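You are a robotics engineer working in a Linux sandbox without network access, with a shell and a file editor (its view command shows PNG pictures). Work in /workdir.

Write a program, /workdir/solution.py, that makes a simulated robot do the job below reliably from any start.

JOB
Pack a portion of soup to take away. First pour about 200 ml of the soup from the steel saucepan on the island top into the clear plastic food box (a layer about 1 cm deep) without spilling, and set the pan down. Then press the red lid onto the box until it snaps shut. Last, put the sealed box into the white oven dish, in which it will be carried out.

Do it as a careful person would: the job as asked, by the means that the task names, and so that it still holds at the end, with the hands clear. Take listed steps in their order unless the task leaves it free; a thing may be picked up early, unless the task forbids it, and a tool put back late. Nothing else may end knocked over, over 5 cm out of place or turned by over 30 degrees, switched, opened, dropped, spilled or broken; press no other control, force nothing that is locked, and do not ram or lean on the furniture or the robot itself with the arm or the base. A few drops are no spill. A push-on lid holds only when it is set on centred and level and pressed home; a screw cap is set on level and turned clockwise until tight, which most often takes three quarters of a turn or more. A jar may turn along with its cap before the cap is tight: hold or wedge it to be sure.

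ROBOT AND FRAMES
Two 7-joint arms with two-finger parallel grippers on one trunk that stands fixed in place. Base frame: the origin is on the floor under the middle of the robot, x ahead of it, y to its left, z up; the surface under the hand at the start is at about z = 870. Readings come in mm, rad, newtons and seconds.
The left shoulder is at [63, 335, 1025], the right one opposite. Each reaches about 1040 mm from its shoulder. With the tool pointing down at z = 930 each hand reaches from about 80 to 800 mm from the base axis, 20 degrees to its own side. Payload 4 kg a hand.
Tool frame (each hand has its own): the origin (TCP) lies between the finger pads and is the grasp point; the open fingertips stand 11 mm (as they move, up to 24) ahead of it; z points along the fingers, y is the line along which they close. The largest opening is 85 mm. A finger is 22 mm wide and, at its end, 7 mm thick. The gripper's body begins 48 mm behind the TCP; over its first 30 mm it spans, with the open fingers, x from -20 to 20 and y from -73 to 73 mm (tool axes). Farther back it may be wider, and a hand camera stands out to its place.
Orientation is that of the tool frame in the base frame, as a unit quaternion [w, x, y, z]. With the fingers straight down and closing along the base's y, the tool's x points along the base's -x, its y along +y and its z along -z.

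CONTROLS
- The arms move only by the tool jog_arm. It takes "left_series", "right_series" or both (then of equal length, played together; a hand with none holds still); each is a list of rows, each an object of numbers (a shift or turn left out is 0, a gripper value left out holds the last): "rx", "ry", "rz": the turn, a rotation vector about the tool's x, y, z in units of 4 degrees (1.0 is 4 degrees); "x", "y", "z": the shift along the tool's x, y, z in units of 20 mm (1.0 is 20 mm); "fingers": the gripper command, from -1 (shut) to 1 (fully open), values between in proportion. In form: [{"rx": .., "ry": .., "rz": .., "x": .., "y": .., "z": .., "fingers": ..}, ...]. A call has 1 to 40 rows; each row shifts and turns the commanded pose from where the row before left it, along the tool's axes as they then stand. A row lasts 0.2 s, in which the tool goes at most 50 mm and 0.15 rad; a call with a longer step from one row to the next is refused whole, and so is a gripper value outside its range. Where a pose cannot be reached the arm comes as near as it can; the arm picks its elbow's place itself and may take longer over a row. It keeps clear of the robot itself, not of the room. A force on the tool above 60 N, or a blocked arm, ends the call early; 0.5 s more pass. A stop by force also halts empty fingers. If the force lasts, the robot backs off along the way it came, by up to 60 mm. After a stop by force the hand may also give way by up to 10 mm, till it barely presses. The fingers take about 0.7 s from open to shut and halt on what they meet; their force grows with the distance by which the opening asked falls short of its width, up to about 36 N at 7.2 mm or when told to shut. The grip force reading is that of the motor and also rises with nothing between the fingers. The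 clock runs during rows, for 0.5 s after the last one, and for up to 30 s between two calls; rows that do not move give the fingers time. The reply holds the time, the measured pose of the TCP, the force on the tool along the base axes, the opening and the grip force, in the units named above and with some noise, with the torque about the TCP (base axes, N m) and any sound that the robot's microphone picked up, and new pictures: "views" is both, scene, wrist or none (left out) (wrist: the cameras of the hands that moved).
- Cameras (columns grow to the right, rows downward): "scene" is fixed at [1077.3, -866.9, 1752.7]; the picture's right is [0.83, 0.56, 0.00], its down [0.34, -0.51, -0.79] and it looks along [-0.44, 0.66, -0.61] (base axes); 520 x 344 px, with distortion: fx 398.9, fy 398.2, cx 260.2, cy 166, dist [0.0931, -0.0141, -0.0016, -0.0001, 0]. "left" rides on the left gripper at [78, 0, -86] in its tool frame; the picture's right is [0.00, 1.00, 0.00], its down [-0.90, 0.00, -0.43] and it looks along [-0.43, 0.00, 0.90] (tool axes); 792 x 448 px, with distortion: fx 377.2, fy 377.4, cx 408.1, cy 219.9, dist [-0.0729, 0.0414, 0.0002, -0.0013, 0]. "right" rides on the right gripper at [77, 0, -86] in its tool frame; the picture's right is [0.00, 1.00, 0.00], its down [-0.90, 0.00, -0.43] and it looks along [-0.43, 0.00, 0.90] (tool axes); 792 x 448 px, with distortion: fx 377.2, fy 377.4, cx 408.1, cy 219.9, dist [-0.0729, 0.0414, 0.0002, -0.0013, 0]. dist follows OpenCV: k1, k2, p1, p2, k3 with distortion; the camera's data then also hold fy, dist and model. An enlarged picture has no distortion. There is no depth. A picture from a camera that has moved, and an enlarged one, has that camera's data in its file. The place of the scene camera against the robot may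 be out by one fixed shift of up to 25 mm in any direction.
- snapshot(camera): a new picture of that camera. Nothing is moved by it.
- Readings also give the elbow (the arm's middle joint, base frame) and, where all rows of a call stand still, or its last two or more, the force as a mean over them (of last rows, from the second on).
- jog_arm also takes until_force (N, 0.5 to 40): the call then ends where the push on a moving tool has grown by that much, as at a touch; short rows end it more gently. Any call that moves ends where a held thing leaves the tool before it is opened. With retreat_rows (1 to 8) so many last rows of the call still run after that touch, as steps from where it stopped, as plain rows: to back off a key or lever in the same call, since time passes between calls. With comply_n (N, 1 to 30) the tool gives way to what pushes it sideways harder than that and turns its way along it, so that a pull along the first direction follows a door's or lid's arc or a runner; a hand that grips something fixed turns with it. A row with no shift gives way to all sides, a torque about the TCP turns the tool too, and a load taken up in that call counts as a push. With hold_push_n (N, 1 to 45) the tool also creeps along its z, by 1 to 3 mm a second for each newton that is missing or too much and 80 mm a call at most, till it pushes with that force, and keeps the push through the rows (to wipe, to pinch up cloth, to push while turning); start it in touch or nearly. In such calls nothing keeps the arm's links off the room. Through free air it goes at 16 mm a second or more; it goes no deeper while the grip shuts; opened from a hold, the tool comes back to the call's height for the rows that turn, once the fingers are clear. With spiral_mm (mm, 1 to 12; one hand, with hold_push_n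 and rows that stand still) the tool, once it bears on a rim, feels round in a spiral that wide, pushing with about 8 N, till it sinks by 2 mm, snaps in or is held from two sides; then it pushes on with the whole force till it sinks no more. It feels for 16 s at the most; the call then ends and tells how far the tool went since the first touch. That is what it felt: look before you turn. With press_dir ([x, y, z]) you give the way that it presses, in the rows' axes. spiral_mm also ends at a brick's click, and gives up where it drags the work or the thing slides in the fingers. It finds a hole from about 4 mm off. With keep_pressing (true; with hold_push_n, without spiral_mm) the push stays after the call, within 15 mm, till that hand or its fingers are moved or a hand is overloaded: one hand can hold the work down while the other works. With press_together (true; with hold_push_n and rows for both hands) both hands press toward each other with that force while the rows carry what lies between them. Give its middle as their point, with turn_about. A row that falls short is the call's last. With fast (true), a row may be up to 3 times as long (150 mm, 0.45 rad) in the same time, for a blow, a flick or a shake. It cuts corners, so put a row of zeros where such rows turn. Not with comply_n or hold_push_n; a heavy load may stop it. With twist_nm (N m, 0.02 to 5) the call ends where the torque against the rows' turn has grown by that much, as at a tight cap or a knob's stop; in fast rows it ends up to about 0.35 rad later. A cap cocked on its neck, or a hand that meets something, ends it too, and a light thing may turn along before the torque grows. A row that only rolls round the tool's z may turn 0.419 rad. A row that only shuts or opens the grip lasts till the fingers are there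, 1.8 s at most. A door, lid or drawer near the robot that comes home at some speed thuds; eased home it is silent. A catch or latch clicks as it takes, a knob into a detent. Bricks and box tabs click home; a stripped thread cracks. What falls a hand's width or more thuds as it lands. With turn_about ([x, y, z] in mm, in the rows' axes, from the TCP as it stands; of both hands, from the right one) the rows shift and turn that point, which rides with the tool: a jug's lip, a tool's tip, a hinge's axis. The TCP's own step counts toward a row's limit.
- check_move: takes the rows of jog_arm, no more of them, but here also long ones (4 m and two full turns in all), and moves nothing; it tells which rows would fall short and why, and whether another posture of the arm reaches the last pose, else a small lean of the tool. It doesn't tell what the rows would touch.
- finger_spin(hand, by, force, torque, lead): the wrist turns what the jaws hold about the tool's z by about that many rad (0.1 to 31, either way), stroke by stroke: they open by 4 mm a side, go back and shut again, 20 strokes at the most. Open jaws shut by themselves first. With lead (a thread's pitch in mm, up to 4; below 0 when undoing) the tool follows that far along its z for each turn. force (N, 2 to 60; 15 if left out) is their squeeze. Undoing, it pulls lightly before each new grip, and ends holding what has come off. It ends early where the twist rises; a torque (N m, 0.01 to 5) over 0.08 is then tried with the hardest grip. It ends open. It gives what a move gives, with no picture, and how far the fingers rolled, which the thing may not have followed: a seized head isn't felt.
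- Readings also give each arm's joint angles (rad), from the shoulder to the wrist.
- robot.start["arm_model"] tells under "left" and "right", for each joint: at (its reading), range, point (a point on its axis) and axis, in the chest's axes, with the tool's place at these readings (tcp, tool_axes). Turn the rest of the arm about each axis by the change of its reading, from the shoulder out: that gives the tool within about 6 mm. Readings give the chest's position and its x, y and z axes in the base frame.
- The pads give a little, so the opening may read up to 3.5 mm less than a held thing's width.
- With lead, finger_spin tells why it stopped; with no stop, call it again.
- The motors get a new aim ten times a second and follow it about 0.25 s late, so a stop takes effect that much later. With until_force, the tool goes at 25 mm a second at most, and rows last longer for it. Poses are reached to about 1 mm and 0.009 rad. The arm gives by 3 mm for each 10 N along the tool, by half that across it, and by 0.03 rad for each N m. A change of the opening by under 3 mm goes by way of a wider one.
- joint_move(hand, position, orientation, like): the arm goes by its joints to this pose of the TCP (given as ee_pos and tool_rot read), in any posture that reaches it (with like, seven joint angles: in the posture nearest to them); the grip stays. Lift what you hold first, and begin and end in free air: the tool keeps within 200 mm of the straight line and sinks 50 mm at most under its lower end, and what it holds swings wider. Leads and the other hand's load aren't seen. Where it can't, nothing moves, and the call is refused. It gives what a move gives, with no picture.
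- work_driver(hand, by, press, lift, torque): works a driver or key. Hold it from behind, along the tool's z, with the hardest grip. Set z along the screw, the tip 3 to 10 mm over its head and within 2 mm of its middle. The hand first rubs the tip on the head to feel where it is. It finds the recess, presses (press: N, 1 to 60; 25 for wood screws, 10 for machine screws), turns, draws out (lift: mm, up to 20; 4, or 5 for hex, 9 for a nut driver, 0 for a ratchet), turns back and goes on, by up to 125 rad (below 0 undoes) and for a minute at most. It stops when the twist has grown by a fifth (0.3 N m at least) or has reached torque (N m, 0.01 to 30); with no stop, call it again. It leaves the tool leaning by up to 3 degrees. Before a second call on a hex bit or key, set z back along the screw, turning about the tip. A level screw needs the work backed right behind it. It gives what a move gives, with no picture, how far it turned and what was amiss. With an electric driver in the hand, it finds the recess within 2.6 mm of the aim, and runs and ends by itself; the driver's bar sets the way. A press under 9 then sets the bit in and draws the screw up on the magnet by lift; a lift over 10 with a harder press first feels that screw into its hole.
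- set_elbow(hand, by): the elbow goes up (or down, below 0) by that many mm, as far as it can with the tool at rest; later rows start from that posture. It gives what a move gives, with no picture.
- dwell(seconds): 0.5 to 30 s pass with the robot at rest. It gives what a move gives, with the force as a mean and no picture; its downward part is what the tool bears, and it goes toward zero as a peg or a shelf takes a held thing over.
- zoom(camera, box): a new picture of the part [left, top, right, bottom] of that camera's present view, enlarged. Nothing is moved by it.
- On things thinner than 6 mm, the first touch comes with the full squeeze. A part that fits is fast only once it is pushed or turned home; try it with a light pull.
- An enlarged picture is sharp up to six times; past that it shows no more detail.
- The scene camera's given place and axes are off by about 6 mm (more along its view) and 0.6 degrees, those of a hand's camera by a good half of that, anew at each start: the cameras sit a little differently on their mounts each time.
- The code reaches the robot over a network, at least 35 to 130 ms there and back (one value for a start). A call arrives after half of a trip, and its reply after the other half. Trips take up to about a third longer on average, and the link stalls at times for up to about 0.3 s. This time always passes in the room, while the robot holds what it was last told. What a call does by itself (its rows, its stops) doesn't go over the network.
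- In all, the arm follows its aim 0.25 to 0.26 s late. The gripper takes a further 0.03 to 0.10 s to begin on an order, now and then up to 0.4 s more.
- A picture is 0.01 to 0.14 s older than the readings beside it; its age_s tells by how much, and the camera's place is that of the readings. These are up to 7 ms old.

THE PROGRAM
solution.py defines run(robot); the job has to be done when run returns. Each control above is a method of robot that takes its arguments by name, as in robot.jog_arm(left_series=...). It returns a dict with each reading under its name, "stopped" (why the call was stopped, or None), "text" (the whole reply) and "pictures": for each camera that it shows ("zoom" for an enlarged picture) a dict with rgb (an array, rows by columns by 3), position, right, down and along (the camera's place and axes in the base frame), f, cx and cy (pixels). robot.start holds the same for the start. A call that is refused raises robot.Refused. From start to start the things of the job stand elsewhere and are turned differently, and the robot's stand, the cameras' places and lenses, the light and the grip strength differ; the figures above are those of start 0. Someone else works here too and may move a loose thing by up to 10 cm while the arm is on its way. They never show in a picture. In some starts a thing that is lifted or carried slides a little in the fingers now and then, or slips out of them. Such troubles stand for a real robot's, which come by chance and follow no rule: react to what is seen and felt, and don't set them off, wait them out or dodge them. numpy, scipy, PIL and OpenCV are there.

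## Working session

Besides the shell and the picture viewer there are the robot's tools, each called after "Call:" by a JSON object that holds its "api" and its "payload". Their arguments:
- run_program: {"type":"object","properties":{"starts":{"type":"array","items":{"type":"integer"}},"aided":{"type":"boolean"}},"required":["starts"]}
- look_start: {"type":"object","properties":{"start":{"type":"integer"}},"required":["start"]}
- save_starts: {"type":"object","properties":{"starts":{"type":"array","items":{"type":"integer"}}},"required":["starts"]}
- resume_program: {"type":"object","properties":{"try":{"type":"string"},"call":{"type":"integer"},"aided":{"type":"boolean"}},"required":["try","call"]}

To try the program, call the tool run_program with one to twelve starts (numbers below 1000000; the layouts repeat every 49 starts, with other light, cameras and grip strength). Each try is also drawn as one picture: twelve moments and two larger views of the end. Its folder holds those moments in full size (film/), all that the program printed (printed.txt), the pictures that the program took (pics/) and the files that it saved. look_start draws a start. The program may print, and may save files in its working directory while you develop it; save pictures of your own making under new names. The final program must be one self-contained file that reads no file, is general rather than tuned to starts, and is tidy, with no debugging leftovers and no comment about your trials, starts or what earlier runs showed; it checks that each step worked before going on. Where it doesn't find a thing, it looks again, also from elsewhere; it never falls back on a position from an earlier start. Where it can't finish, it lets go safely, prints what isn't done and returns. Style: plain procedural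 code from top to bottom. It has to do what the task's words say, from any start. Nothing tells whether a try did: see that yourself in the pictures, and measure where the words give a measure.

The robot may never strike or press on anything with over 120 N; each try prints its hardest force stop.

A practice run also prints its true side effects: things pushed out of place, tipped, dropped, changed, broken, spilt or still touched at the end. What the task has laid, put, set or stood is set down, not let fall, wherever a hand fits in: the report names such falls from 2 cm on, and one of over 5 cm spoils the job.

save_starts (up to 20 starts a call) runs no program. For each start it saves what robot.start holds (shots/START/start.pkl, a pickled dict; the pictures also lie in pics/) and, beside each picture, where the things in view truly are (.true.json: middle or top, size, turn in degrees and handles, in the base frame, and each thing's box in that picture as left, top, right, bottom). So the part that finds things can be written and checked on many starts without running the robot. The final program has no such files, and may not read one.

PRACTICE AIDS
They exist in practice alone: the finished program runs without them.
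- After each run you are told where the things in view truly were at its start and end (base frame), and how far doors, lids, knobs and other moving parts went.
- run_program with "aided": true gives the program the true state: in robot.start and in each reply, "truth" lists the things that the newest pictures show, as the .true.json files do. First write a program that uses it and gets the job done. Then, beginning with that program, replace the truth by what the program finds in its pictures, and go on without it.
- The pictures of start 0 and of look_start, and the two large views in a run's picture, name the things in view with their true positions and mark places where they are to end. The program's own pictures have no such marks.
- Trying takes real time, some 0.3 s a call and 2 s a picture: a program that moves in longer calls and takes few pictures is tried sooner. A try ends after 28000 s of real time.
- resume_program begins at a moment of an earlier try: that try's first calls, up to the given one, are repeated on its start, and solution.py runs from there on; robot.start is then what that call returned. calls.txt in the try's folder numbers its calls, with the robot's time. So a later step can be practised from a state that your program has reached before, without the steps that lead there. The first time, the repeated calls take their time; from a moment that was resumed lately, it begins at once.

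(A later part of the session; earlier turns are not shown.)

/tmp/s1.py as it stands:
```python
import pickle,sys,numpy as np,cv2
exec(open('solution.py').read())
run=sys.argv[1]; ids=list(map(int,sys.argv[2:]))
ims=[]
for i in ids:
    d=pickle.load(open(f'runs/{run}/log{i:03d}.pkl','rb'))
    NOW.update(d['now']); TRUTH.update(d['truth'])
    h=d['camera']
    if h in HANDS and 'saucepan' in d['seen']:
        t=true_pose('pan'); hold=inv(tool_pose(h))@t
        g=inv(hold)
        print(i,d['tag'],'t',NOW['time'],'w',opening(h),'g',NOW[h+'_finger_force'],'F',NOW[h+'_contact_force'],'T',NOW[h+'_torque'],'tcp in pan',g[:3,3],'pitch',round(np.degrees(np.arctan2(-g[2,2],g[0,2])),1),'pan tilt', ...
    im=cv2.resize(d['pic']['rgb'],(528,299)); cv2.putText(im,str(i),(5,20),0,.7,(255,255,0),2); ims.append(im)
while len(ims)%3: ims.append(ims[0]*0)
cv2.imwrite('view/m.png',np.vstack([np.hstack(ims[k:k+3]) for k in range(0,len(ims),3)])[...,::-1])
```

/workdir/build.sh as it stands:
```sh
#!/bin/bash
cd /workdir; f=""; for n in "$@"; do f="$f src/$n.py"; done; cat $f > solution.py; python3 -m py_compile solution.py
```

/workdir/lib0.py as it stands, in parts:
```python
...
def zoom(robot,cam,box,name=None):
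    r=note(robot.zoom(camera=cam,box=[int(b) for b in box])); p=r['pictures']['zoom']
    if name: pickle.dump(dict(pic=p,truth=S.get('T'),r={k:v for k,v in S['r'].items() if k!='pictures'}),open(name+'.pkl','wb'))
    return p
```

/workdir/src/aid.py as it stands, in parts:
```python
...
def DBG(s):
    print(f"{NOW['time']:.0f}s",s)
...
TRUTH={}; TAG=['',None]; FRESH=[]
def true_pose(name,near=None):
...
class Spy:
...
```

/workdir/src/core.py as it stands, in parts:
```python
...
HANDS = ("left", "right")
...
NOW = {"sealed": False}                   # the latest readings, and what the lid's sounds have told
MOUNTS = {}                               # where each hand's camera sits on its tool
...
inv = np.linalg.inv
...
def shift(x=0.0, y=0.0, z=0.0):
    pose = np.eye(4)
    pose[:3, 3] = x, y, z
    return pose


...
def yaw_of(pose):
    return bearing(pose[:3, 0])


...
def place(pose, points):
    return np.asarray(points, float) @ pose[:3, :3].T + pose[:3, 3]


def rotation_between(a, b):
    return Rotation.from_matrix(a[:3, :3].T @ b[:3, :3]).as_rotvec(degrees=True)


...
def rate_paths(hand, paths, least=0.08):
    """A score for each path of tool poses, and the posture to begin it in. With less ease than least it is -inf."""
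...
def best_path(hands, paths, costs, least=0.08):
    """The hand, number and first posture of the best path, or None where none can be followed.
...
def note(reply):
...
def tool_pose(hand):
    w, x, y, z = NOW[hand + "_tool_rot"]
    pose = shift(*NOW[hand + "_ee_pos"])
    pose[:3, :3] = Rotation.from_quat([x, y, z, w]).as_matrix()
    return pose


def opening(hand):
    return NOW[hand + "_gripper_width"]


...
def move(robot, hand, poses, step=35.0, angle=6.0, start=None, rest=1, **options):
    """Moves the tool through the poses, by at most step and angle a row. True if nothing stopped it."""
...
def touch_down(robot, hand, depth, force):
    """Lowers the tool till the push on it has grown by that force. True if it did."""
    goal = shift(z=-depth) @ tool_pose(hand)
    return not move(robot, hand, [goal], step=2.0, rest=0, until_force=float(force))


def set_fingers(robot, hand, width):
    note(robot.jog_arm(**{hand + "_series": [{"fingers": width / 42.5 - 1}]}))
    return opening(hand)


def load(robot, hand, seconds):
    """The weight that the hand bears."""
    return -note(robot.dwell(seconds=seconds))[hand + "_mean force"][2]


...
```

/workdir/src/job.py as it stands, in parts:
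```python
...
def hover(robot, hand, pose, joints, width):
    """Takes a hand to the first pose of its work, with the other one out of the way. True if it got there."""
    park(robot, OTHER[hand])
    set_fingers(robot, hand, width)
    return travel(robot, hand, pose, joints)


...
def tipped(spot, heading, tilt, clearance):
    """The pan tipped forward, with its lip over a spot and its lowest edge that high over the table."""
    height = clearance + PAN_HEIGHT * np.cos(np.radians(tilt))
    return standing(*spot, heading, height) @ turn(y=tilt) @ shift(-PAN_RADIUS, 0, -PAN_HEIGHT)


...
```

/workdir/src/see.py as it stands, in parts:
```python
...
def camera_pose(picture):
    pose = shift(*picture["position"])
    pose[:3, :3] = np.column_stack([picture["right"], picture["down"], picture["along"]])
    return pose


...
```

View /workdir/view/m.png

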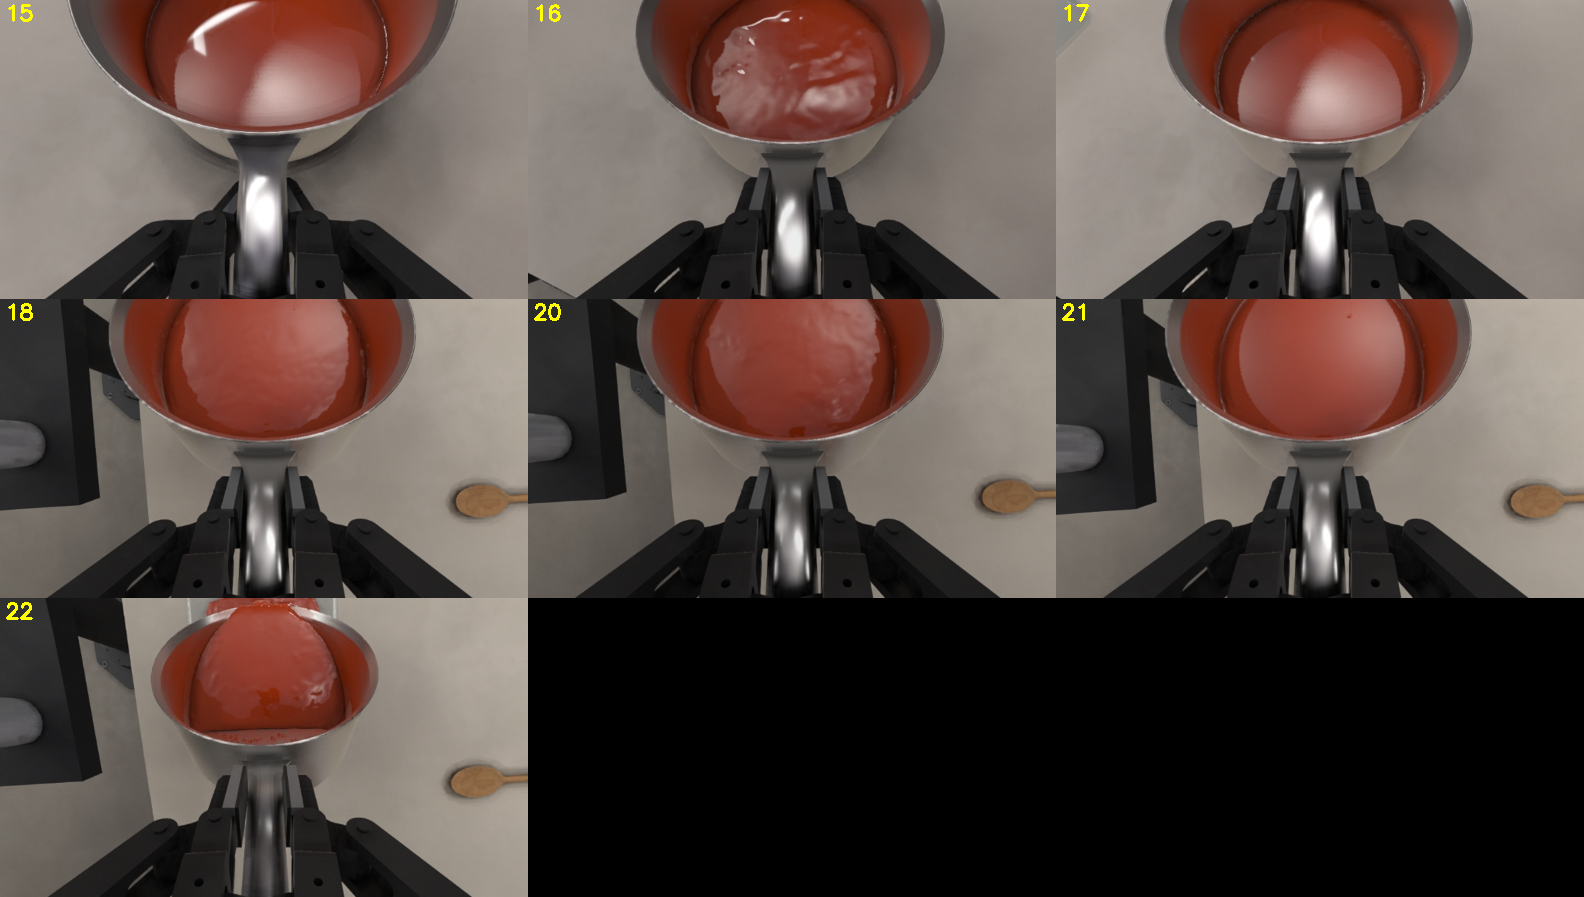

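```bash
cd /workdir; cat runs/040_start4/printed.txt | cut -c1-170 | grep -v "cand\|held pan\|measured" > /tmp/p4.txt; wc -l /tmp/p4.txt; head -75 /tmp/p4.txt; grep -v "hold pan\|tilt\|view \|measure " /tmp/p4.txt | cut -c1-120 | sed -n 10,140p
```

```text
1030 /tmp/p4.txt
20s   view right az 0 station (80, 400) cost 0.00
20s found box [ 352.7 -107.   870. ] 79 #2 err [ 4.3 -1.   0. ] rot [ 0.  0. -1.]
31s   view right az 0 station (80, 400) cost 0.00
31s found pan [ 622.4 -318.1  870. ] -86 #4 err [-1.3  4.7 -0.5] rot [0.  0.  0.1]
31s plan right heading 54 pan yaw -86 [ 0.7  0.8  0.4  0.7  0.4  1.8 -1.8]
44s   view left az 25 station (45, 460) cost 0.04
45s   measure pan #5 err [ 2.5  2.1 -0.5] rot [ 0.   0.  -1.2]
47s   measure pan #6 err [ 1.6  2.1 -0.5] rot [ 0.   0.  -0.8]
52s pan touched at -3.3
53s    hold pan change [-1.1  0.8 -0.5] [-0. -0. -0.] #7 err [ 0.3  1.4 -1. ] rot [-0.  -0.   0.2]
57s    hold pan change [-16.8  -4.3 -39.1] [ 0.  10.6 -1.1] #8 err [ -1.   -5.8 -11.4] rot [ 0.3  2.4 -1.8]
60s    hold pan change [-0.3 -0.7 -1.6] [-0.   0.4 -0.1] #9 err [ -2.1  -6.7 -12.6] rot [ 0.   2.7 -1.8]
78s    hold pan change [-1.4 -1.5 -2.6] [0.  0.7 0. ] #10 err [ -1.8  -7.9 -11.4] rot [ 0.8  2.1 -2.4]
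78s   measure box #11 err [-2.6  3.3  0. ] rot [ 0.   0.  -0.5]
90s    hold pan change [-2.  -1.6 -3.2] [-0.   0.8 -0.2] #12 err [ -1.9  -7.7 -11.8] rot [ 1.   2.2 -2.5]
93s    hold pan change [-1.9 -1.6 -3.1] [-0.   0.8 -0.1] #13 err [ -2.1  -7.  -12.3] rot [ 1.5  2.4 -2.6]
93s    tilt 33.0 poured -0.14
95s    hold pan change [-1.7 -1.6 -3.2] [-0.   0.8 -0.1] #14 err [ -2.8  -7.7 -12.9] rot [ 1.8  2.7 -2.9]
95s    tilt 34.5 poured -0.27
98s    hold pan change [-2.2 -1.5 -3.4] [ 0.   0.9 -0.1] #15 err [ -3.2  -6.2 -12.4] rot [ 2.   2.7 -2.4]
98s    tilt 36.0 poured 0.13
100s    hold pan change [-2.  -1.3 -3.3] [ 0.   0.9 -0.1] #16 err [ -1.9  -7.  -10.9] rot [ 2.2  2.1 -2.9]
100s    tilt 37.5 poured 0.04
102s    hold pan change [-1.8 -1.3 -3.6] [ 0.   0.9 -0.1] #17 err [ -2.5  -6.9 -13.1] rot [ 2.   2.8 -2.8]
102s    tilt 39.0 poured 0.07
104s    hold pan change [-1.7 -1.5 -3. ] [-0.   0.8 -0.2] #18 err [ -3.2  -6.6 -12.3] rot [ 2.3  2.6 -2.8]
104s    tilt 40.5 poured -0.07
107s    hold pan change [-1.7 -1.4 -3.1] [ 0.   0.8 -0.3] #19 err [ -2.7  -7.7 -12.2] rot [ 2.4  2.6 -3.6]
107s    tilt 42.0 poured 0.37
109s    hold pan change [-1.9 -1.6 -3.5] [-0.   0.9 -0.3] #20 err [ -2.5  -6.  -12. ] rot [ 3.1  2.5 -3.2]
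109s    tilt 43.4 poured 0.78
111s    hold pan change [-1.3 -1.3 -2.9] [ 0.   0.8 -0.3] #21 err [ -2.   -6.4 -12.4] rot [ 2.6  2.6 -3. ]
111s    tilt 44.4 poured 0.99
114s    hold pan change [-1.4 -1.1 -2.7] [ 0.   0.7 -0.1] #22 err [ -1.7  -5.5 -11.2] rot [ 2.9  2.1 -3. ]
114s    tilt 45.1 poured 0.87
116s    hold pan change [ 1.5 -0.9 13.4] [ 0.  -3.4 -0. ] #23 err [ 1.5 -6.1  4. ] rot [ 2.7 -1.6 -2.9]
116s    tilt 46.0 poured 1.19
119s    hold pan change [ -4.6  -0.1 -16. ] [-0.   4.2  0.1] #24 err [ -1.8  -7.2 -10.6] rot [ 1.   1.9 -2.3]
121s    hold pan change [ 0.3 -0.   0.1] [-0.  -0.   0.1] #25 err [ -3.1  -6.6 -11.5] rot [ 1.2  2.6 -2.1]
129s    hold pan change [ 0.  -0.2  0. ] [-0. -0.  0.] #26 err [ -2.4  -6.7 -11.4] rot [ 1.1  2.3 -2.1]
133s    hold pan change [0.6 0.1 0.5] [ 0.  -0.1 -0. ] #27 err [ -2.2  -6.9 -11.3] rot [ 2.   2.4 -2.6]
133s    tilt 43.6 poured 1.54
135s    hold pan change [0.4 0.2 0.4] [ 0.  -0.1 -0. ] #28 err [ -2.7  -6.  -11.6] rot [ 2.3  2.4 -2.7]
135s    tilt 43.8 poured 1.58
137s    hold pan change [0.5 0.2 0.5] [ 0.  -0.1 -0. ] #29 err [ -2.6  -6.  -11.4] rot [ 2.3  2.4 -2.7]
137s    tilt 44.0 poured 1.28
140s    hold pan change [0.4 0.2 0.3] [ 0.  -0.1 -0. ] #30 err [ -1.8  -5.2 -11.3] rot [ 2.2  2.2 -2.2]
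140s    tilt 44.5 poured 1.74
142s    hold pan change [ 0.9 -0.1  0.2] [ 0.  -0.1 -0.1] #31 err [ -2.3  -6.4 -11.3] rot [ 2.6  2.4 -2.9]
142s    tilt 44.7 poured 1.55
144s    hold pan change [0.2 0.  0.1] [ 0.  -0.  -0.1] #32 err [ -1.6  -6.  -10.5] rot [ 2.2  2.1 -2.5]
144s    tilt 44.9 poured 1.21
146s    hold pan change [0.5 0.1 0.9] [-0.  -0.2  0. ] #33 err [ -1.4  -5.4 -10. ] rot [ 2.4  1.9 -2.3]
146s    tilt 45.5 poured 1.42
148s    hold pan change [0.8 0.3 0.7] [-0.  -0.2  0.1] #34 err [ -2.7  -6.1 -11.5] rot [ 1.9  2.3 -2.4]
148s    tilt 45.8 poured 1.29
151s    hold pan change [ 1.9 -0.1  9.2] [ 0.  -2.4 -0.1] #35 err [ 0.  -6.  -2.7] rot [ 2.3  0.1 -2.4]
151s    tilt 46.3 poured 1.49
154s    hold pan change [-2.2  0.2 -9.2] [0.  2.4 0.1] #36 err [ -3.   -6.1 -11.7] rot [ 1.2  2.4 -1.8]
156s    hold pan change [ 0.3 -0.1  0.2] [-0.  -0.1  0.1] #37 err [ -1.7  -5.9 -11.8] rot [ 0.8  2.4 -1.5]
164s    hold pan change [-0.2 -0.7 -0.6] [ 0.   0.2 -0.2] #38 err [ -2.8  -7.3 -12. ] rot [ 0.8  2.4 -2.2]
168s    hold pan change [ 0.6 -0.2  0.9] [ 0.  -0.2 -0.1] #39 err [ -1.4  -6.  -10. ] rot [ 2.5  1.9 -2.7]
168s    tilt 43.5 poured 1.70
170s    hold pan change [ 0.3 -0.1  0.8] [-0.  -0.2 -0.1] #40 err [ -2.6  -6.1 -11.7] rot [ 2.3  2.5 -2.5]
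170s    tilt 43.7 poured 1.47
172s    hold pan change [1.6 1.  7.3] [ 0.  -1.9  0.2] #41 err [ 0.1 -5.5 -4.1] rot [ 1.9  0.5 -2.2]
172s    tilt 44.0 poured 1.22
174s    hold pan change [ 0.6 -0.1  0.7] [-0.  -0.2 -0.1] #42 err [ -2.3  -6.5 -11.4] rot [ 2.7  2.3 -2.9]
174s    tilt 44.6 poured 1.34
176s    hold pan change [1.9 1.1 8.1] [-0.  -2.1  0.3] #43 err [-0.1 -4.4 -4. ] rot [ 2.1  0.6 -1.9]
176s    tilt 45.0 poured 1.45
180s    hold pan change [-2.  -1.2 -7.6] [ 0.   2.  -0.2] #44 err [ -1.3  -7.5 -11.1] rot [ 0.9  2.1 -2.3]
181s    hold pan change [ 0.  -0.1 -0.4] [-0.   0.1 -0. ] #45 err [ -2.2  -6.8 -10.7] rot [ 0.7  2.1 -1.8]
189s    hold pan change [ 0.   0.  -0.5] [ 0.   0.1 -0.1] #46 err [ -1.6  -6.8 -10.3] rot [ 0.6  1.9 -1.8]
193s    hold pan change [-0.1 -0.1  0.1] [ 0. -0. -0.] #47 err [ -2.2  -6.5 -10.8] rot [ 1.6  2.3 -2.2]
594s dosed 1.50
635s found box [ 353.1 -106.9  870. ] 79 #170 err [ 4.4 -1.4  0. ] rot [ 0.  0. -1.]
641s found pan [ 615.2 -321.4  870. ] -92 #171 err [ -1.3 -12.5  -0.5] rot [ 0.   0.  -6.3]
641s plan right heading 48 pan yaw -92 [ 0.6  0.9  0.4  0.5  0.3  1.9 -1.8]
660s pan touched at -3.6
948s dosed 1.43
988s found box [ 353.  -106.9  870. ] 79 #277 err [ 4.3 -1.3  0. ] rot [ 0.  0. -1.]
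993s found pan [ 612.1 -321.7  870. ] -95 #278 err [ -0.5 -12.3  -0.5] rot [ 0.   0.  -6.3]
993s twist pan by 60
993s slide pan right grasp 6
1010s pinch at -11.3
1017s slid w 12.1 F [2.5, -0.1, 1.1] None
1025s found box [ 353.1 -107.1  870. ] 79 #280 err [ 4.2 -1.4  0. ] rot [ 0.  0. -1.]
1038s found pan [ 650.9 -322.7  870. ] -49 #283 err [ 1.5  4.5 -0.5] rot [ 0.   0.  -1.5]
1038s plan right heading 91 pan yaw -49 [ 0.6  0.4  0.   1.5  0.7  1.2 -1.7]
1059s pan touched at -3.2
1352s dosed 1.62
1390s found box [ 353.3 -106.9  870. ] 79 #388 err [ 4.5 -1.5  0. ] rot [ 0.   0.  -0.9]
1395s found pan [ 653.6 -318.5  870. ] -49 #389 err [ 1.8  5.1 -0.5] rot [ 0.   0.  -3.2]
1395s plan right heading 91 pan yaw -49 [ 0.6  0.4  0.1  1.5  0.7  1.2 -1.7]
1414s pan touched at -3.7
1669s dosed 1.48
1711s found box [ 353.3 -107.2  870. ] 79 #482 err [ 4.2 -1.6  0. ] rot [ 0.   0.  -0.9]
1717s found pan [ 654.  -317.3  870. ] -46 #483 err [ 2.   4.  -0.5] rot [ 0.  0. -0.]
1717s plan right heading 94 pan yaw -46 [ 0.6  0.4  0.   1.6  0.7  1.1 -1.6]
1736s pan touched at -3.9
1928s dosed 1.88
1979s found lid [342.6 266.3 875.5] -0 #554 err [ 2.1 -3.7  0.8] rot [ 0.6  0.7 -0.2]
1989s found box [ 353.2 -107.   870. ] 79 #555 err [ 4.3 -1.5  0. ] rot [ 0.   0.  -0.9]
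1989s lid plan right [ 0.9  0.7 -0.5  0.8  0.4  1.6 -1.3]
2008s pinch at 2.0
2024s     held lid q 0.70
2024s    hold lid change [11.1 -2.2  2.5] [-1.7  0.3  0.3] #559 err [ 6.6 -1.5  1.3] rot [3.  4.5 0.6]
2032s lid height 53.0 tcp 959.6
2048s press from 959.0
2051s HEARD snap
2051s pressed to 957.6 F [-2.8, -3.2, 14.8]
2057s found lid [370.  -88.2 919.6] 78 #560 err [ 6.2 -1.9 -0.9] rot [-1.   0.2 -1.1]
2070s found dish [823.1 212.9 870. ] 65 #562 err [-1.9 -3.2  0. ] rot [0.  0.  0.4]
2070s arrange box [ 0. 60.] twist -75
2070s slide lid right grasp 2
2089s pinch at 1.6
2096s slid w 11.7 F [2.1, -1.4, 5.2] None
2102s found lid [362.9 -25.9 920.7] 3 #564 err [2.2 4.9 0.2] rot [-0.8 -0.9 -1.1]
2113s found dish [823.2 213.  870. ] 65 #565 err [-1.8 -3.3  0. ] rot [0.  0.  0.3]
2113s pack plan right goal [30. -0.] 90 [ 0.5  0.3  0.9  2.1 -1.1  1.7  1. ]
2137s clamped 20.2
2142s     held lid q 0.55
2142s    hold lid change [  1.2   1.1 -12.9] [10.9  0.1 -0.6] #568 err [4.3 4.2 2.3] rot [10.6  0.3 -0.2]
2142s box weight 3.85 w 19.6 [-0.39, -0.02, 0.02] sag [10.9  0.1 -0.6]
2147s hand on rim
2151s released F [0.2, 0.0, -0.2] None
2159s found lid [365.8  -8.1 919.9] -0 #569 err [ 1.9  5.9 -0.6] rot [-0.9 -1.4 -1.2]
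2169s found dish [823.1 212.6 870. ] 65 #570 err [-2.2 -3.3  0. ] rot [0.  0.  0.3]
2169s pack plan left goal [ 0. -2.] -0 [-0.5  0.2 -0.4  2.1 -1.1  1.3  0.7]
2188s clamped 20.1
2193s     held lid q 0.75
2193s    hold lid change [ 3.5 -2.   1. ] [ 0.5 -0.5  1.1] #573 err [1.8 0.7 2.5] rot [ 0.5 -0.6  1.5]
2193s box weight 3.71 w 20.1 [0.36, 0.03, 0.03] sag [ 0.5 -0.5  1.1]
2202s     held lid q 0.70
2202s    hold lid change [ 0.6 -1.6 -1.4] [0.7 0.4 0.1] #574 err [ 1.9 -1.1  1.2] rot [0.6 0.8 1.5]
2202s carried True None w 20.1
2214s box touched at 0.8 stopped in row 40 (left hand): the force on the tool changed by as much as was asked; the comma
2216s hand on rim
2221s released F [2.2, -1.8, 3.1] None
2230s found lid [828.6 206.  926.1] 64 #575 err [-1.6 -3.6 -0.4] rot [-0.7  0.2  0.1]
2234s found dish [823. 213. 870.] 65 #576 err [-1.9 -3.1  0. ] rot [0.  0.  0.4]
2234s in dish [-4.  -8.  56.1] [-0.7  0.2 -1.3]
cpu 213.002031556
```

View /workdir/runs/040_start12/film.png

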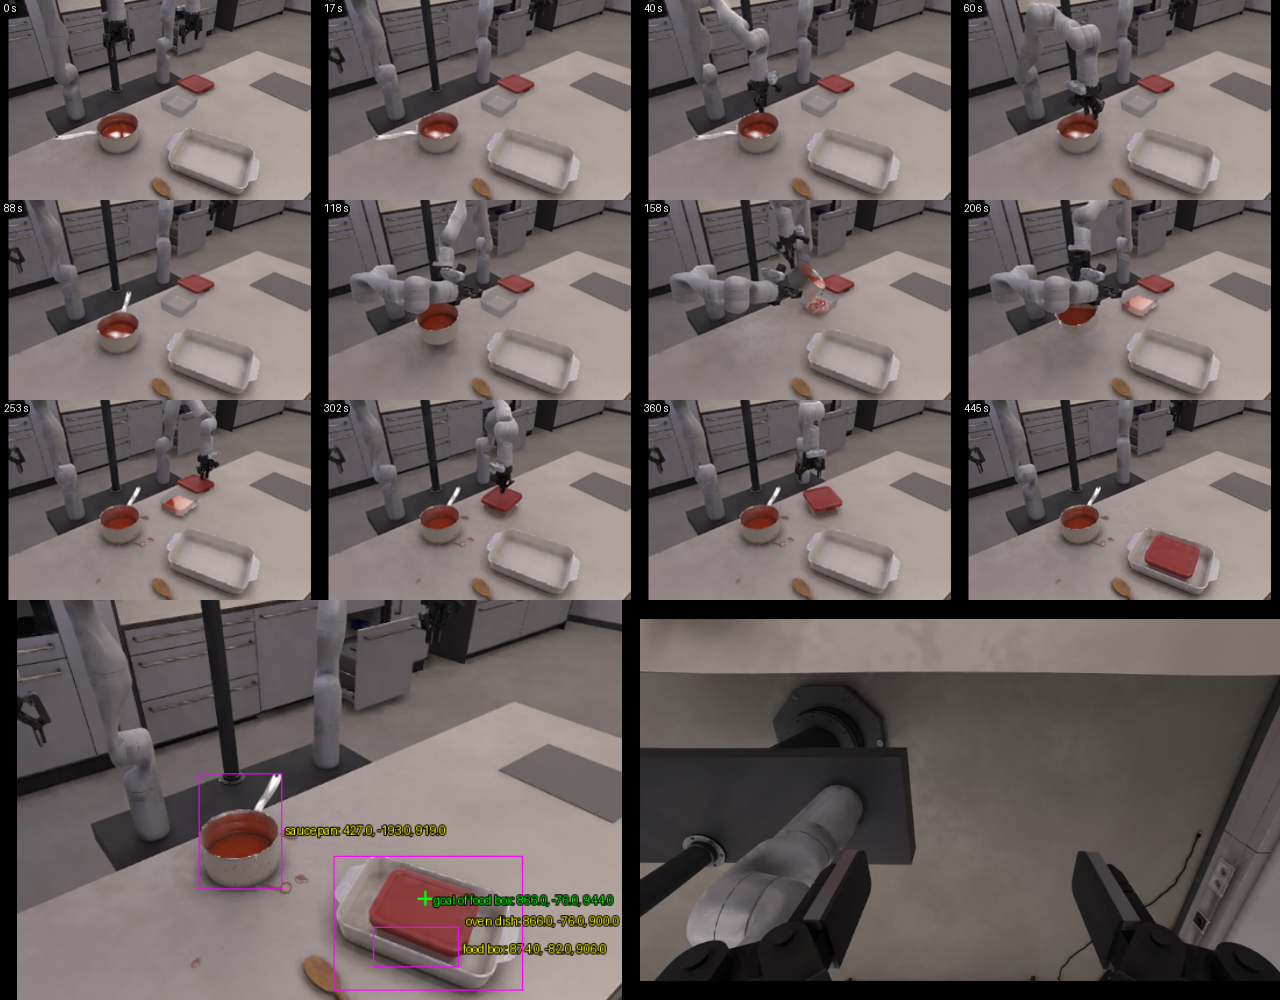

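```bash
cd /workdir; python3 /tmp/s1.py 040_start12 35 36 37; awk '$2>195 && $2<232' runs/040_start12/calls.txt; grep "hold pan" runs/040_start12/printed.txt | tail -3; cp view/m.png view/a.png; python3 /tmp/s1.py 040_start4 8 22 23 35 41 43; for s in 6 3; do grep -v "cand\|held pan\|measured" runs/040_start$s/printed.txt | cut -c1-150 | grep -v "tilt" | awk '/hold pan/{n++; if(n>4 && n%6) next} {print}' | head -42; done
```

```text
35 hold pan t 195.8 w 20.8 g 20.8 F [0.4, 0.2, -9.4] T [-0.71, 0.53, -0.01] tcp in pan [-120.2    0.2   78.8] pitch 40.4 pan tilt 24.9
36 hold pan t 206.6 w 20.5 g 21.2 F [-0.7, -0.2, -9.4] T [0.64, 0.67, -0.02] tcp in pan [-120.7    0.1   89.3] pitch 34.5 pan tilt 19.3
94 195.8 s jog_arm
95 195.9 s snapshot
96 205.6 s jog_arm
97 206.6 s jog_arm
98 206.6 s snapshot
99 208.5 s jog_arm
100 210.6 s jog_arm
101 217.8 s joint_move
102 224.6 s joint_move
103 224.7 s snapshot
104 228.2 s jog_arm
105 230.5 s joint_move
106 230.6 s snapshot
188s    hold pan change [ 0.2 -0.6 -3.2] [-0.   0.8 -0.3] #34 err [-3.4 -1.1 -0.9] rot [-0.2 -0.1 -0.3]
196s    hold pan change [ 0.6 -0.8 -2.8] [ 0.   0.7 -0.2] #35 err [-4.  -1.5 -0.5] rot [-0.4 -0.2 -0.1]
207s    hold pan change [ -7.6   0.6 -22.4] [-0.   6.   0.2] #36 err [-2.9  0.7  1.8] rot [ 0.3 -0.8  0.2]
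8 hold pan t 56.6 w 20.6 g 21.5 F [-0.6, 0.6, -12.0] T [1.14, 0.08, -0.01] tcp in pan [-115.4   -1.6   74. ] pitch 43.3 pan tilt 11.7
22 hold pan t 113.5 w 20.6 g 21.6 F [0.5, 0.4, -10.2] T [-0.55, 0.35, 0.04] tcp in pan [-116.    -1.9   75.2] pitch 42.3 pan tilt 43.7
23 hold pan t 115.7 w 20.6 g 22.0 F [0.0, 0.3, -10.4] T [-0.49, 0.34, -0.04] tcp in pan [-115.6   -2.    75.1] pitch 42.7 pan tilt 44.3
35 hold pan t 150.7 w 20.6 g 22.2 F [-0.5, -0.5, -10.9] T [-0.53, 0.39, 0.0] tcp in pan [-115.4   -2.2   75.2] pitch 42.6 pan tilt 43.9
41 hold pan t 171.9 w 20.6 g 21.4 F [-1.0, 1.0, -11.1] T [-0.56, 0.38, 0.0] tcp in pan [-115.2   -2.2   75.5] pitch 42.4 pan tilt 41.8
43 hold pan t 176.3 w 20.6 g 21.7 F [1.0, -0.6, -9.8] T [-0.54, 0.34, 0.02] tcp in pan [-115.6   -1.9   75.3] pitch 42.7 pan tilt 42.1
19s   view left az 0 station (80, 400) cost 0.00
19s found box [494.2  42.2 870. ] 157 #2 err [ 3.  -2.3  0. ] rot [ 0.   0.  -0.2]
29s   view right az 0 station (80, 400) cost 0.00
29s found pan [ 433.  -468.4  870. ] -155 #4 err [-2.7  0.3 -0.5] rot [ 0.   0.  -0.9]
29s twist pan by 80
29s slide pan right grasp 10
38s   measure pan #5 err [-3.8  7.9 -0.5] rot [0.  0.  0.4]
45s pinch at -10.2
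52s slid w 6.4 F [-1.3, 0.5, 6.1] None
61s   view left az 0 station (80, 400) cost 0.00
61s found box [494.   42.1 870. ] 157 #6 err [ 3.1 -2.1  0. ] rot [ 0.   0.  -0.3]
71s   view right az 0 station (80, 400) cost 0.00
71s found pan [ 438.8 -481.4  870. ] -79 #7 err [ 0.9  3.5 -0.5] rot [ 0.   0.  -1.5]
71s plan right heading 61 pan yaw -79 [ 0.1  0.2 -0.5  1.8  0.7  1.4 -2.1]
85s   view left az 25 station (45, 460) cost 0.04
86s   measure pan #8 err [ 3.   1.8 -0.5] rot [ 0.   0.  -0.3]
88s   measure pan #9 err [ 2.6  0.4 -0.5] rot [ 0.   0.  -0.7]
93s pan touched at -3.6
94s    hold pan change [ 1.9  1.9 -4. ] [-0. -0. -0.] #10 err [ 4.3  2.8 -4.5] rot [-0.  -0.   0.3]
98s    hold pan change [-2.8  0.4 -7.6] [ 0.   2.  -0.1] #11 err [ 3.5  1.8 -9.5] rot [ 0.3  1.  -0.5]
115s    hold pan change [1.8 1.4 6.5] [-0.  -1.7  0.2] #12 err [7.2 3.8 4. ] rot [-0.1 -2.5  0.4]
115s   measure box #13 err [ 1.1 -5.7  0. ] rot [ 0.   0.  -0.2]
127s    hold pan change [1.6 0.9 6.2] [-0.  -1.6  0.1] #14 err [6.9 4.6 4.6] rot [-0.3 -2.6  0.8]
132s    hold pan change [0.8 1.3 4.7] [ 0.  -1.2  0.1] #16 err [5.8 3.7 1.6] rot [-0.1 -1.7  0.4]
147s    hold pan change [1.2 0.7 5.3] [ 0.  -1.4 -0.1] #22 err [6.4 3.9 2.8] rot [-1.2 -2.1  0.9]
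160s    hold pan change [1.7 0.4 6.6] [ 0.  -1.7 -0.1] #28 err [6.5 3.4 3.6] rot [ 0.1 -2.1 -0. ]
176s dosed 1.88
193s    hold pan change [-1.6  0.2 -6.8] [-0.   1.8 -0.1] #34 err [ 3.9  2.9 -9.3] rot [-0.4  1.1  0.5]
222s   view left az 0 station (80, 400) cost 0.00
222s found lid [387.3 271.9 877.9] -0 #36 err [-3.   1.9  3.6] rot [ 0.7  1.4 -0. ]
228s   view left az 0 station (80, 400) cost 0.00
228s found box [493.7  42.  870. ] 157 #37 err [ 3.2 -1.9  0. ] rot [ 0.   0.  -0.4]
228s lid plan left [-0.4  0.  -0.3  1.8  0.   1.3  0. ]
235s   measure lid #38 err [-2.2  1.6  3.1] rot [-0.6  0.9 -0.7]
237s   measure lid #39 err [-2.8  1.8  3.7] rot [ 0.   0.6 -0.6]
244s pinch at -4.3
262s   view right az 0 station (45, 460) cost 0.00
262s   measure box #40 err [  2.8 -15.8   0. ] rot [ 0.   0.  -0.6]
266s     held lid q 0.80
266s    hold lid change [ 6.9 -8.2 -4. ] [ 2.9 -0.5 -0.1] #41 err [ 2.4 -8.5  1.5] rot [ 7.1  4.2 -0. ]
274s lid height 53.4 tcp 959.8
296s press from 959.0
21s   view left az 0 station (80, 400) cost 0.00
21s found box [520.9  43.8 870. ] 109 #2 err [ 2.4 -1.7  0. ] rot [0. 0. 0.]
32s   view right az 0 station (80, 400) cost 0.00
32s found pan [ 492.9 -368.9  870. ] -89 #4 err [ 0.9  2.9 -0.5] rot [0.  0.  0.9]
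32s plan left heading -109 pan yaw -89 [ 0.8  0.7  0.1  1.  -0.7  1.   1.1]
49s   view right az 0 station (30, 750) cost 0.45
50s   measure pan #5 err [-2.   0.1 -0.5] rot [ 0.   0.  -0.1]
52s   measure pan #6 err [-2.8  1.9 -0.5] rot [0.  0.  1.5]
56s pan touched at -2.5
58s    hold pan change [-0.4 -0.4  3.4] [-0.  0. -0.] #7 err [-3.1  0.7  2.9] rot [-0.   0.  -0.5]
62s    hold pan change [0.8 0.9 1.4] [-0.  -0.4  0.3] #8 err [-2.   1.7  5. ] rot [-0.2 -0.7  0.3]
73s    hold pan change [ -4.    1.2 -15.5] [ 0.   4.1 -0.2] #9 err [-3.8  3.8  4.7] rot [ 0.6 -0.6 -0.1]
76s    hold pan change [-1.5  0.8 -5. ] [-0.   1.3  0.2] #10 err [-5.3  4.   0.6] rot [ 0.1  0.5 -0.1]
76s   measure box #11 err [-0.3 -1.1  0. ] rot [ 0.   0.  -0.8]
90s    hold pan change [ 0.8 -1.2  3.3] [ 0.  -0.9 -0.3] #13 err [-5.3  5.  -0.1] rot [-0.3  0.6  0.4]
105s    hold pan change [-0.3 -0.1 -1. ] [ 0.   0.3 -0. ] #19 err [-6.6  7.1 -4.7] rot [-1.5  1.9  1.7]
118s    hold pan change [-0.5 -0.1 -0.6] [-0.   0.2  0.1] #25 err [-6.2  5.8 -3.2] rot [-1.   1.5  0.9]
132s    hold pan change [-0.8 -0.3 -0.4] [ 0.   0.1 -0. ] #31 err [-7.   6.2 -3.8] rot [-2.2  1.6  1.7]
150s dosed 2.13
158s    hold pan change [-1.3 -2.  -2.9] [-0.   0.8 -0.8] #37 err [-4.3  3.2  4.2] rot [-0.8 -0.5 -0.1]
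188s   view left az 0 station (80, 400) cost 0.00
188s found lid [440.2 272.8 879.5] -0 #41 err [-0.1  2.8  5. ] rot [ 0.8  0.8 -0. ]
194s   view left az 0 station (80, 400) cost 0.00
194s found box [521.   44.1 870. ] 109 #42 err [ 2.6 -1.9  0. ] rot [ 0.   0.  -0.1]
194s lid plan left [-0.4  0.3 -1.   1.6  0.3  1.4 -0.7]
201s   measure lid #43 err [-1.7 -2.3  4.4] rot [ 0.3 -0.6  0. ]
203s   measure lid #44 err [-1.6 -1.6  4.1] rot [ 0.2 -0.3  0.2]
210s pinch at -5.1
221s   view right az -100 station (45, 460) cost 0.32
221s   measure box #45 err [-1.5 -0.1  0. ] rot [ 0.   0.  -0.7]
225s     held lid q 0.70
225s    hold lid change [ 5.1 -1.2  0.3] [-0.   1.  -0.5] #46 err [ 2.5 -0.4 -0.2] rot [ 4.5  5.5 -1. ]
233s lid height 52.9 tcp 959.3
250s press from 959.0
253s HEARD snap
253s pressed to 957.6 F [-3.5, 2.9, 13.1]
259s   view left az 0 station (80, 400) cost 0.00
259s found lid [512.7  21.3 925. ] 109 #47 err [ 2.9 -1.7  4.5] rot [ 0.3 -0.9  0.1]
274s   view left az 0 station (65, 400) cost 0.15
274s found dish [982.4 115.1 870. ] 162 #49 err [ 2.5 -2.5  0. ] rot [ 0.   0.  -0.3]
274s arrange box [0. 0.] twist 60
274s slide lid left grasp 0
```

View /workdir/view/a.png

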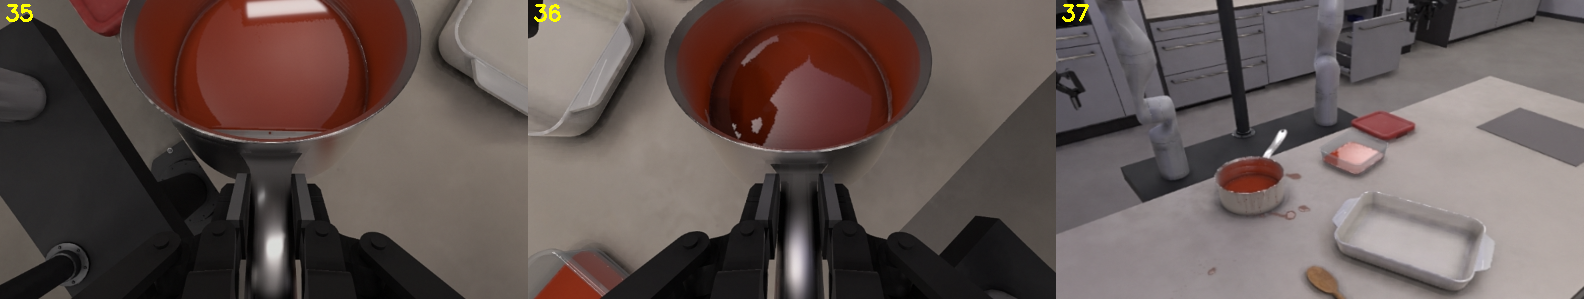

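View /workdir/view/m.png

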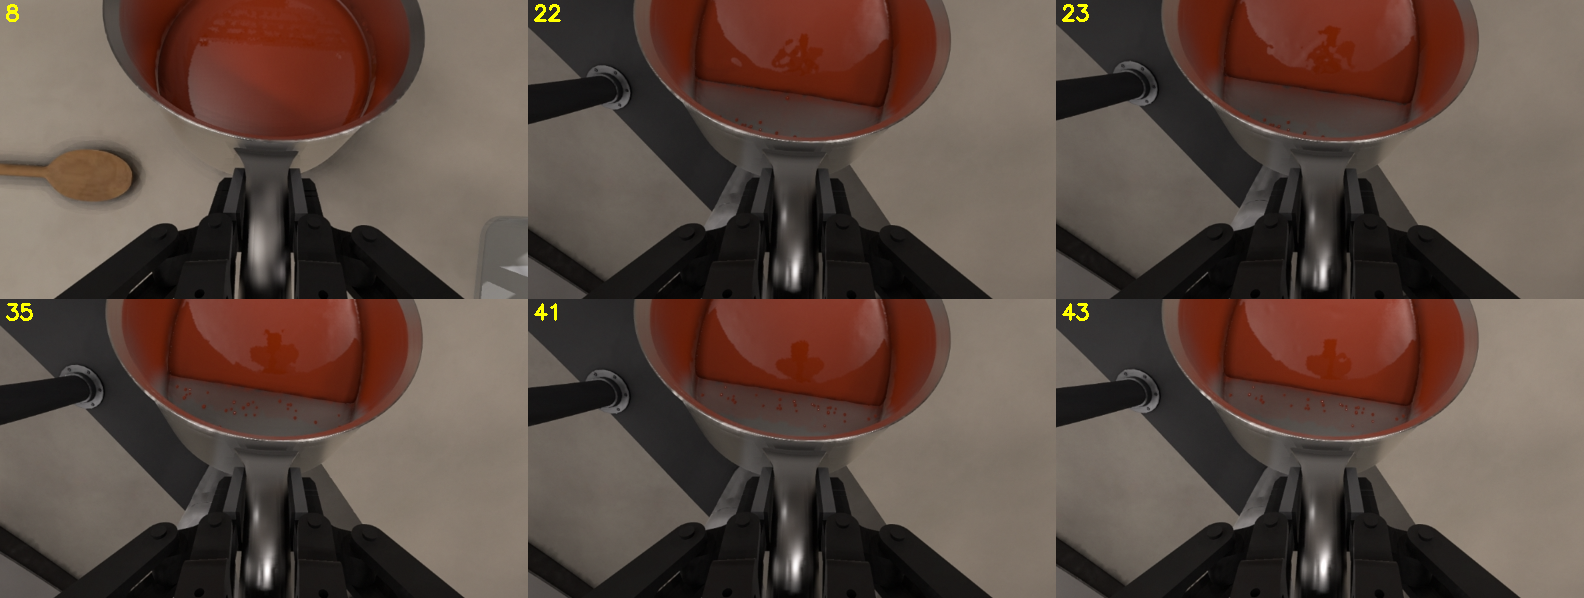

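```bash
cd /workdir
cp src/job.py src/job_v3.py; cp src/see.py src/see_v3.py; cp src/core.py src/core_v3.py
cat > src/x1.py <<'E'

def side_grasp(side, r=140.0, depth=37.0):
    g=np.eye(4); z=np.array([0,side,0.]); x=np.array([-1.,0,0])
    g[:3,:3]=np.column_stack([x,np.cross(z,x),z]); g[:3,3]=[-r,side*depth,82]
    return g
def report(robot,hand,s,pic=None):
    r=robot.zoom(camera='scene',box=[0,0,520,344]) if pic is None else robot.snapshot(camera=pic)
    t=true_pose('pan'); g=inv(t)@tool_pose(hand)
    DBG(f"{s}: w {opening(hand)} g {NOW[hand+'_finger_force']} F {NOW[hand+'_contact_force']} T {NOW[hand+'_torque']} tcp {g[:3,3]} rot {rotation_between(side_grasp(SIDE[0]),g)} pan z {t[2,3]:.0f} tilt {TRUTH['saucepan']['tilt']} stop {str(NOW['stopped'])[:30]}")
SIDE=[1]
def run(robot):
    robot=Spy(robot); note(robot.start)
    for t in robot.start['truth']: TRUTH[t['name']]=t
    for hand in HANDS: MOUNTS[hand] = inv(tool_pose(hand)) @ camera_pose(robot.start["pictures"][hand])
    pan=true_pose('pan'); hand='right'
    paths=[[shift(z=130)@pan@side_grasp(s,140,-50),pan@side_grasp(s,140,-50),pan@side_grasp(s),tipped(place(pan,[89,0,97])[:2],yaw_of(pan),30,60)@side_grasp(s)] for s in (1,-1)]
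    print(rate_paths(hand,paths))
    f=best_path([hand],paths,[0,0]); s=SIDE[0]=(1,-1)[f[1]]; p=paths[f[1]]
    hover(robot,hand,p[0],f[2],50)
    move(robot,hand,[p[1]],until_force=8.0); report(robot,hand,'beside',hand)
    move(robot,hand,[pan@side_grasp(s,140,20)],step=10); 
    move(robot,hand,[pan@side_grasp(s,140,48)],step=2,until_force=2.0); report(robot,hand,'in',hand)
    set_fingers(robot,hand,0); load(robot,hand,1); report(robot,hand,'shut',hand)
    h=inv(pan)@tool_pose(hand)
    move(robot,hand,[shift(z=45)@tool_pose(hand)],step=5); load(robot,hand,2); report(robot,hand,'lifted')
    lip=place(pan,[89,0,97])[:2]
    move(robot,hand,[tipped(lip,yaw_of(pan),20,50)@h],angle=3); load(robot,hand,1); report(robot,hand,'tilt20')
    robot.snapshot(camera=hand)
    move(robot,hand,[shift(z=35)@pan@h],angle=3); report(robot,hand,'level')
    touch_down(robot,hand,50,10); report(robot,hand,'down')
    set_fingers(robot,hand,50); move(robot,hand,[p[1]],step=10); report(robot,hand,'out')
E
./build.sh core see job aid x1
```

```text
(no output)
```

Call:
{"api": "run_program", "payload": {"starts": [2], "aided": true}}

```text
start 2: the program crashed; ended at 0 s after 0 calls; force stops 0; side effects: none; picture: runs/041_start2/film.png
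truly, at the start (base frame, mm): saucepan middle [397.0, -564.0, 919.0], turned 178.0 degrees; food box middle [353.0, -113.0, 900.0], turned -174.0 degrees; oven dish middle [750.0, 97.0, 900.0], turned -11.0 degrees; lid middle [340.0, 270.0, 883.0], turned 180.0 degrees
truly, at the end (base frame, mm): saucepan middle [397.0, -564.0, 919.0], turned 178.0 degrees; food box middle [353.0, -113.0, 900.0], turned -174.0 degrees; oven dish middle [750.0, 97.0, 900.0], turned -11.0 degrees; lid middle [340.0, 270.0, 883.0], turned 180.0 degrees
(array([-inf, -inf]), array([[-1.4,  1.2, -0.9,  0.9, -0.5,  2. , -2.8],
       [ 1.3,  1.4,  1.7,  2.3,  0.2,  0.6, -3.1]]))
Traceback (most recent call last):
  File "solution.py", line 1191, in run
    f=best_path([hand],paths,[0,0]); s=SIDE[0]=(1,-1)[f[1]]; p=paths[f[1]]
                                                      ~^^^
TypeError: 'NoneType' object is not subscriptable
```

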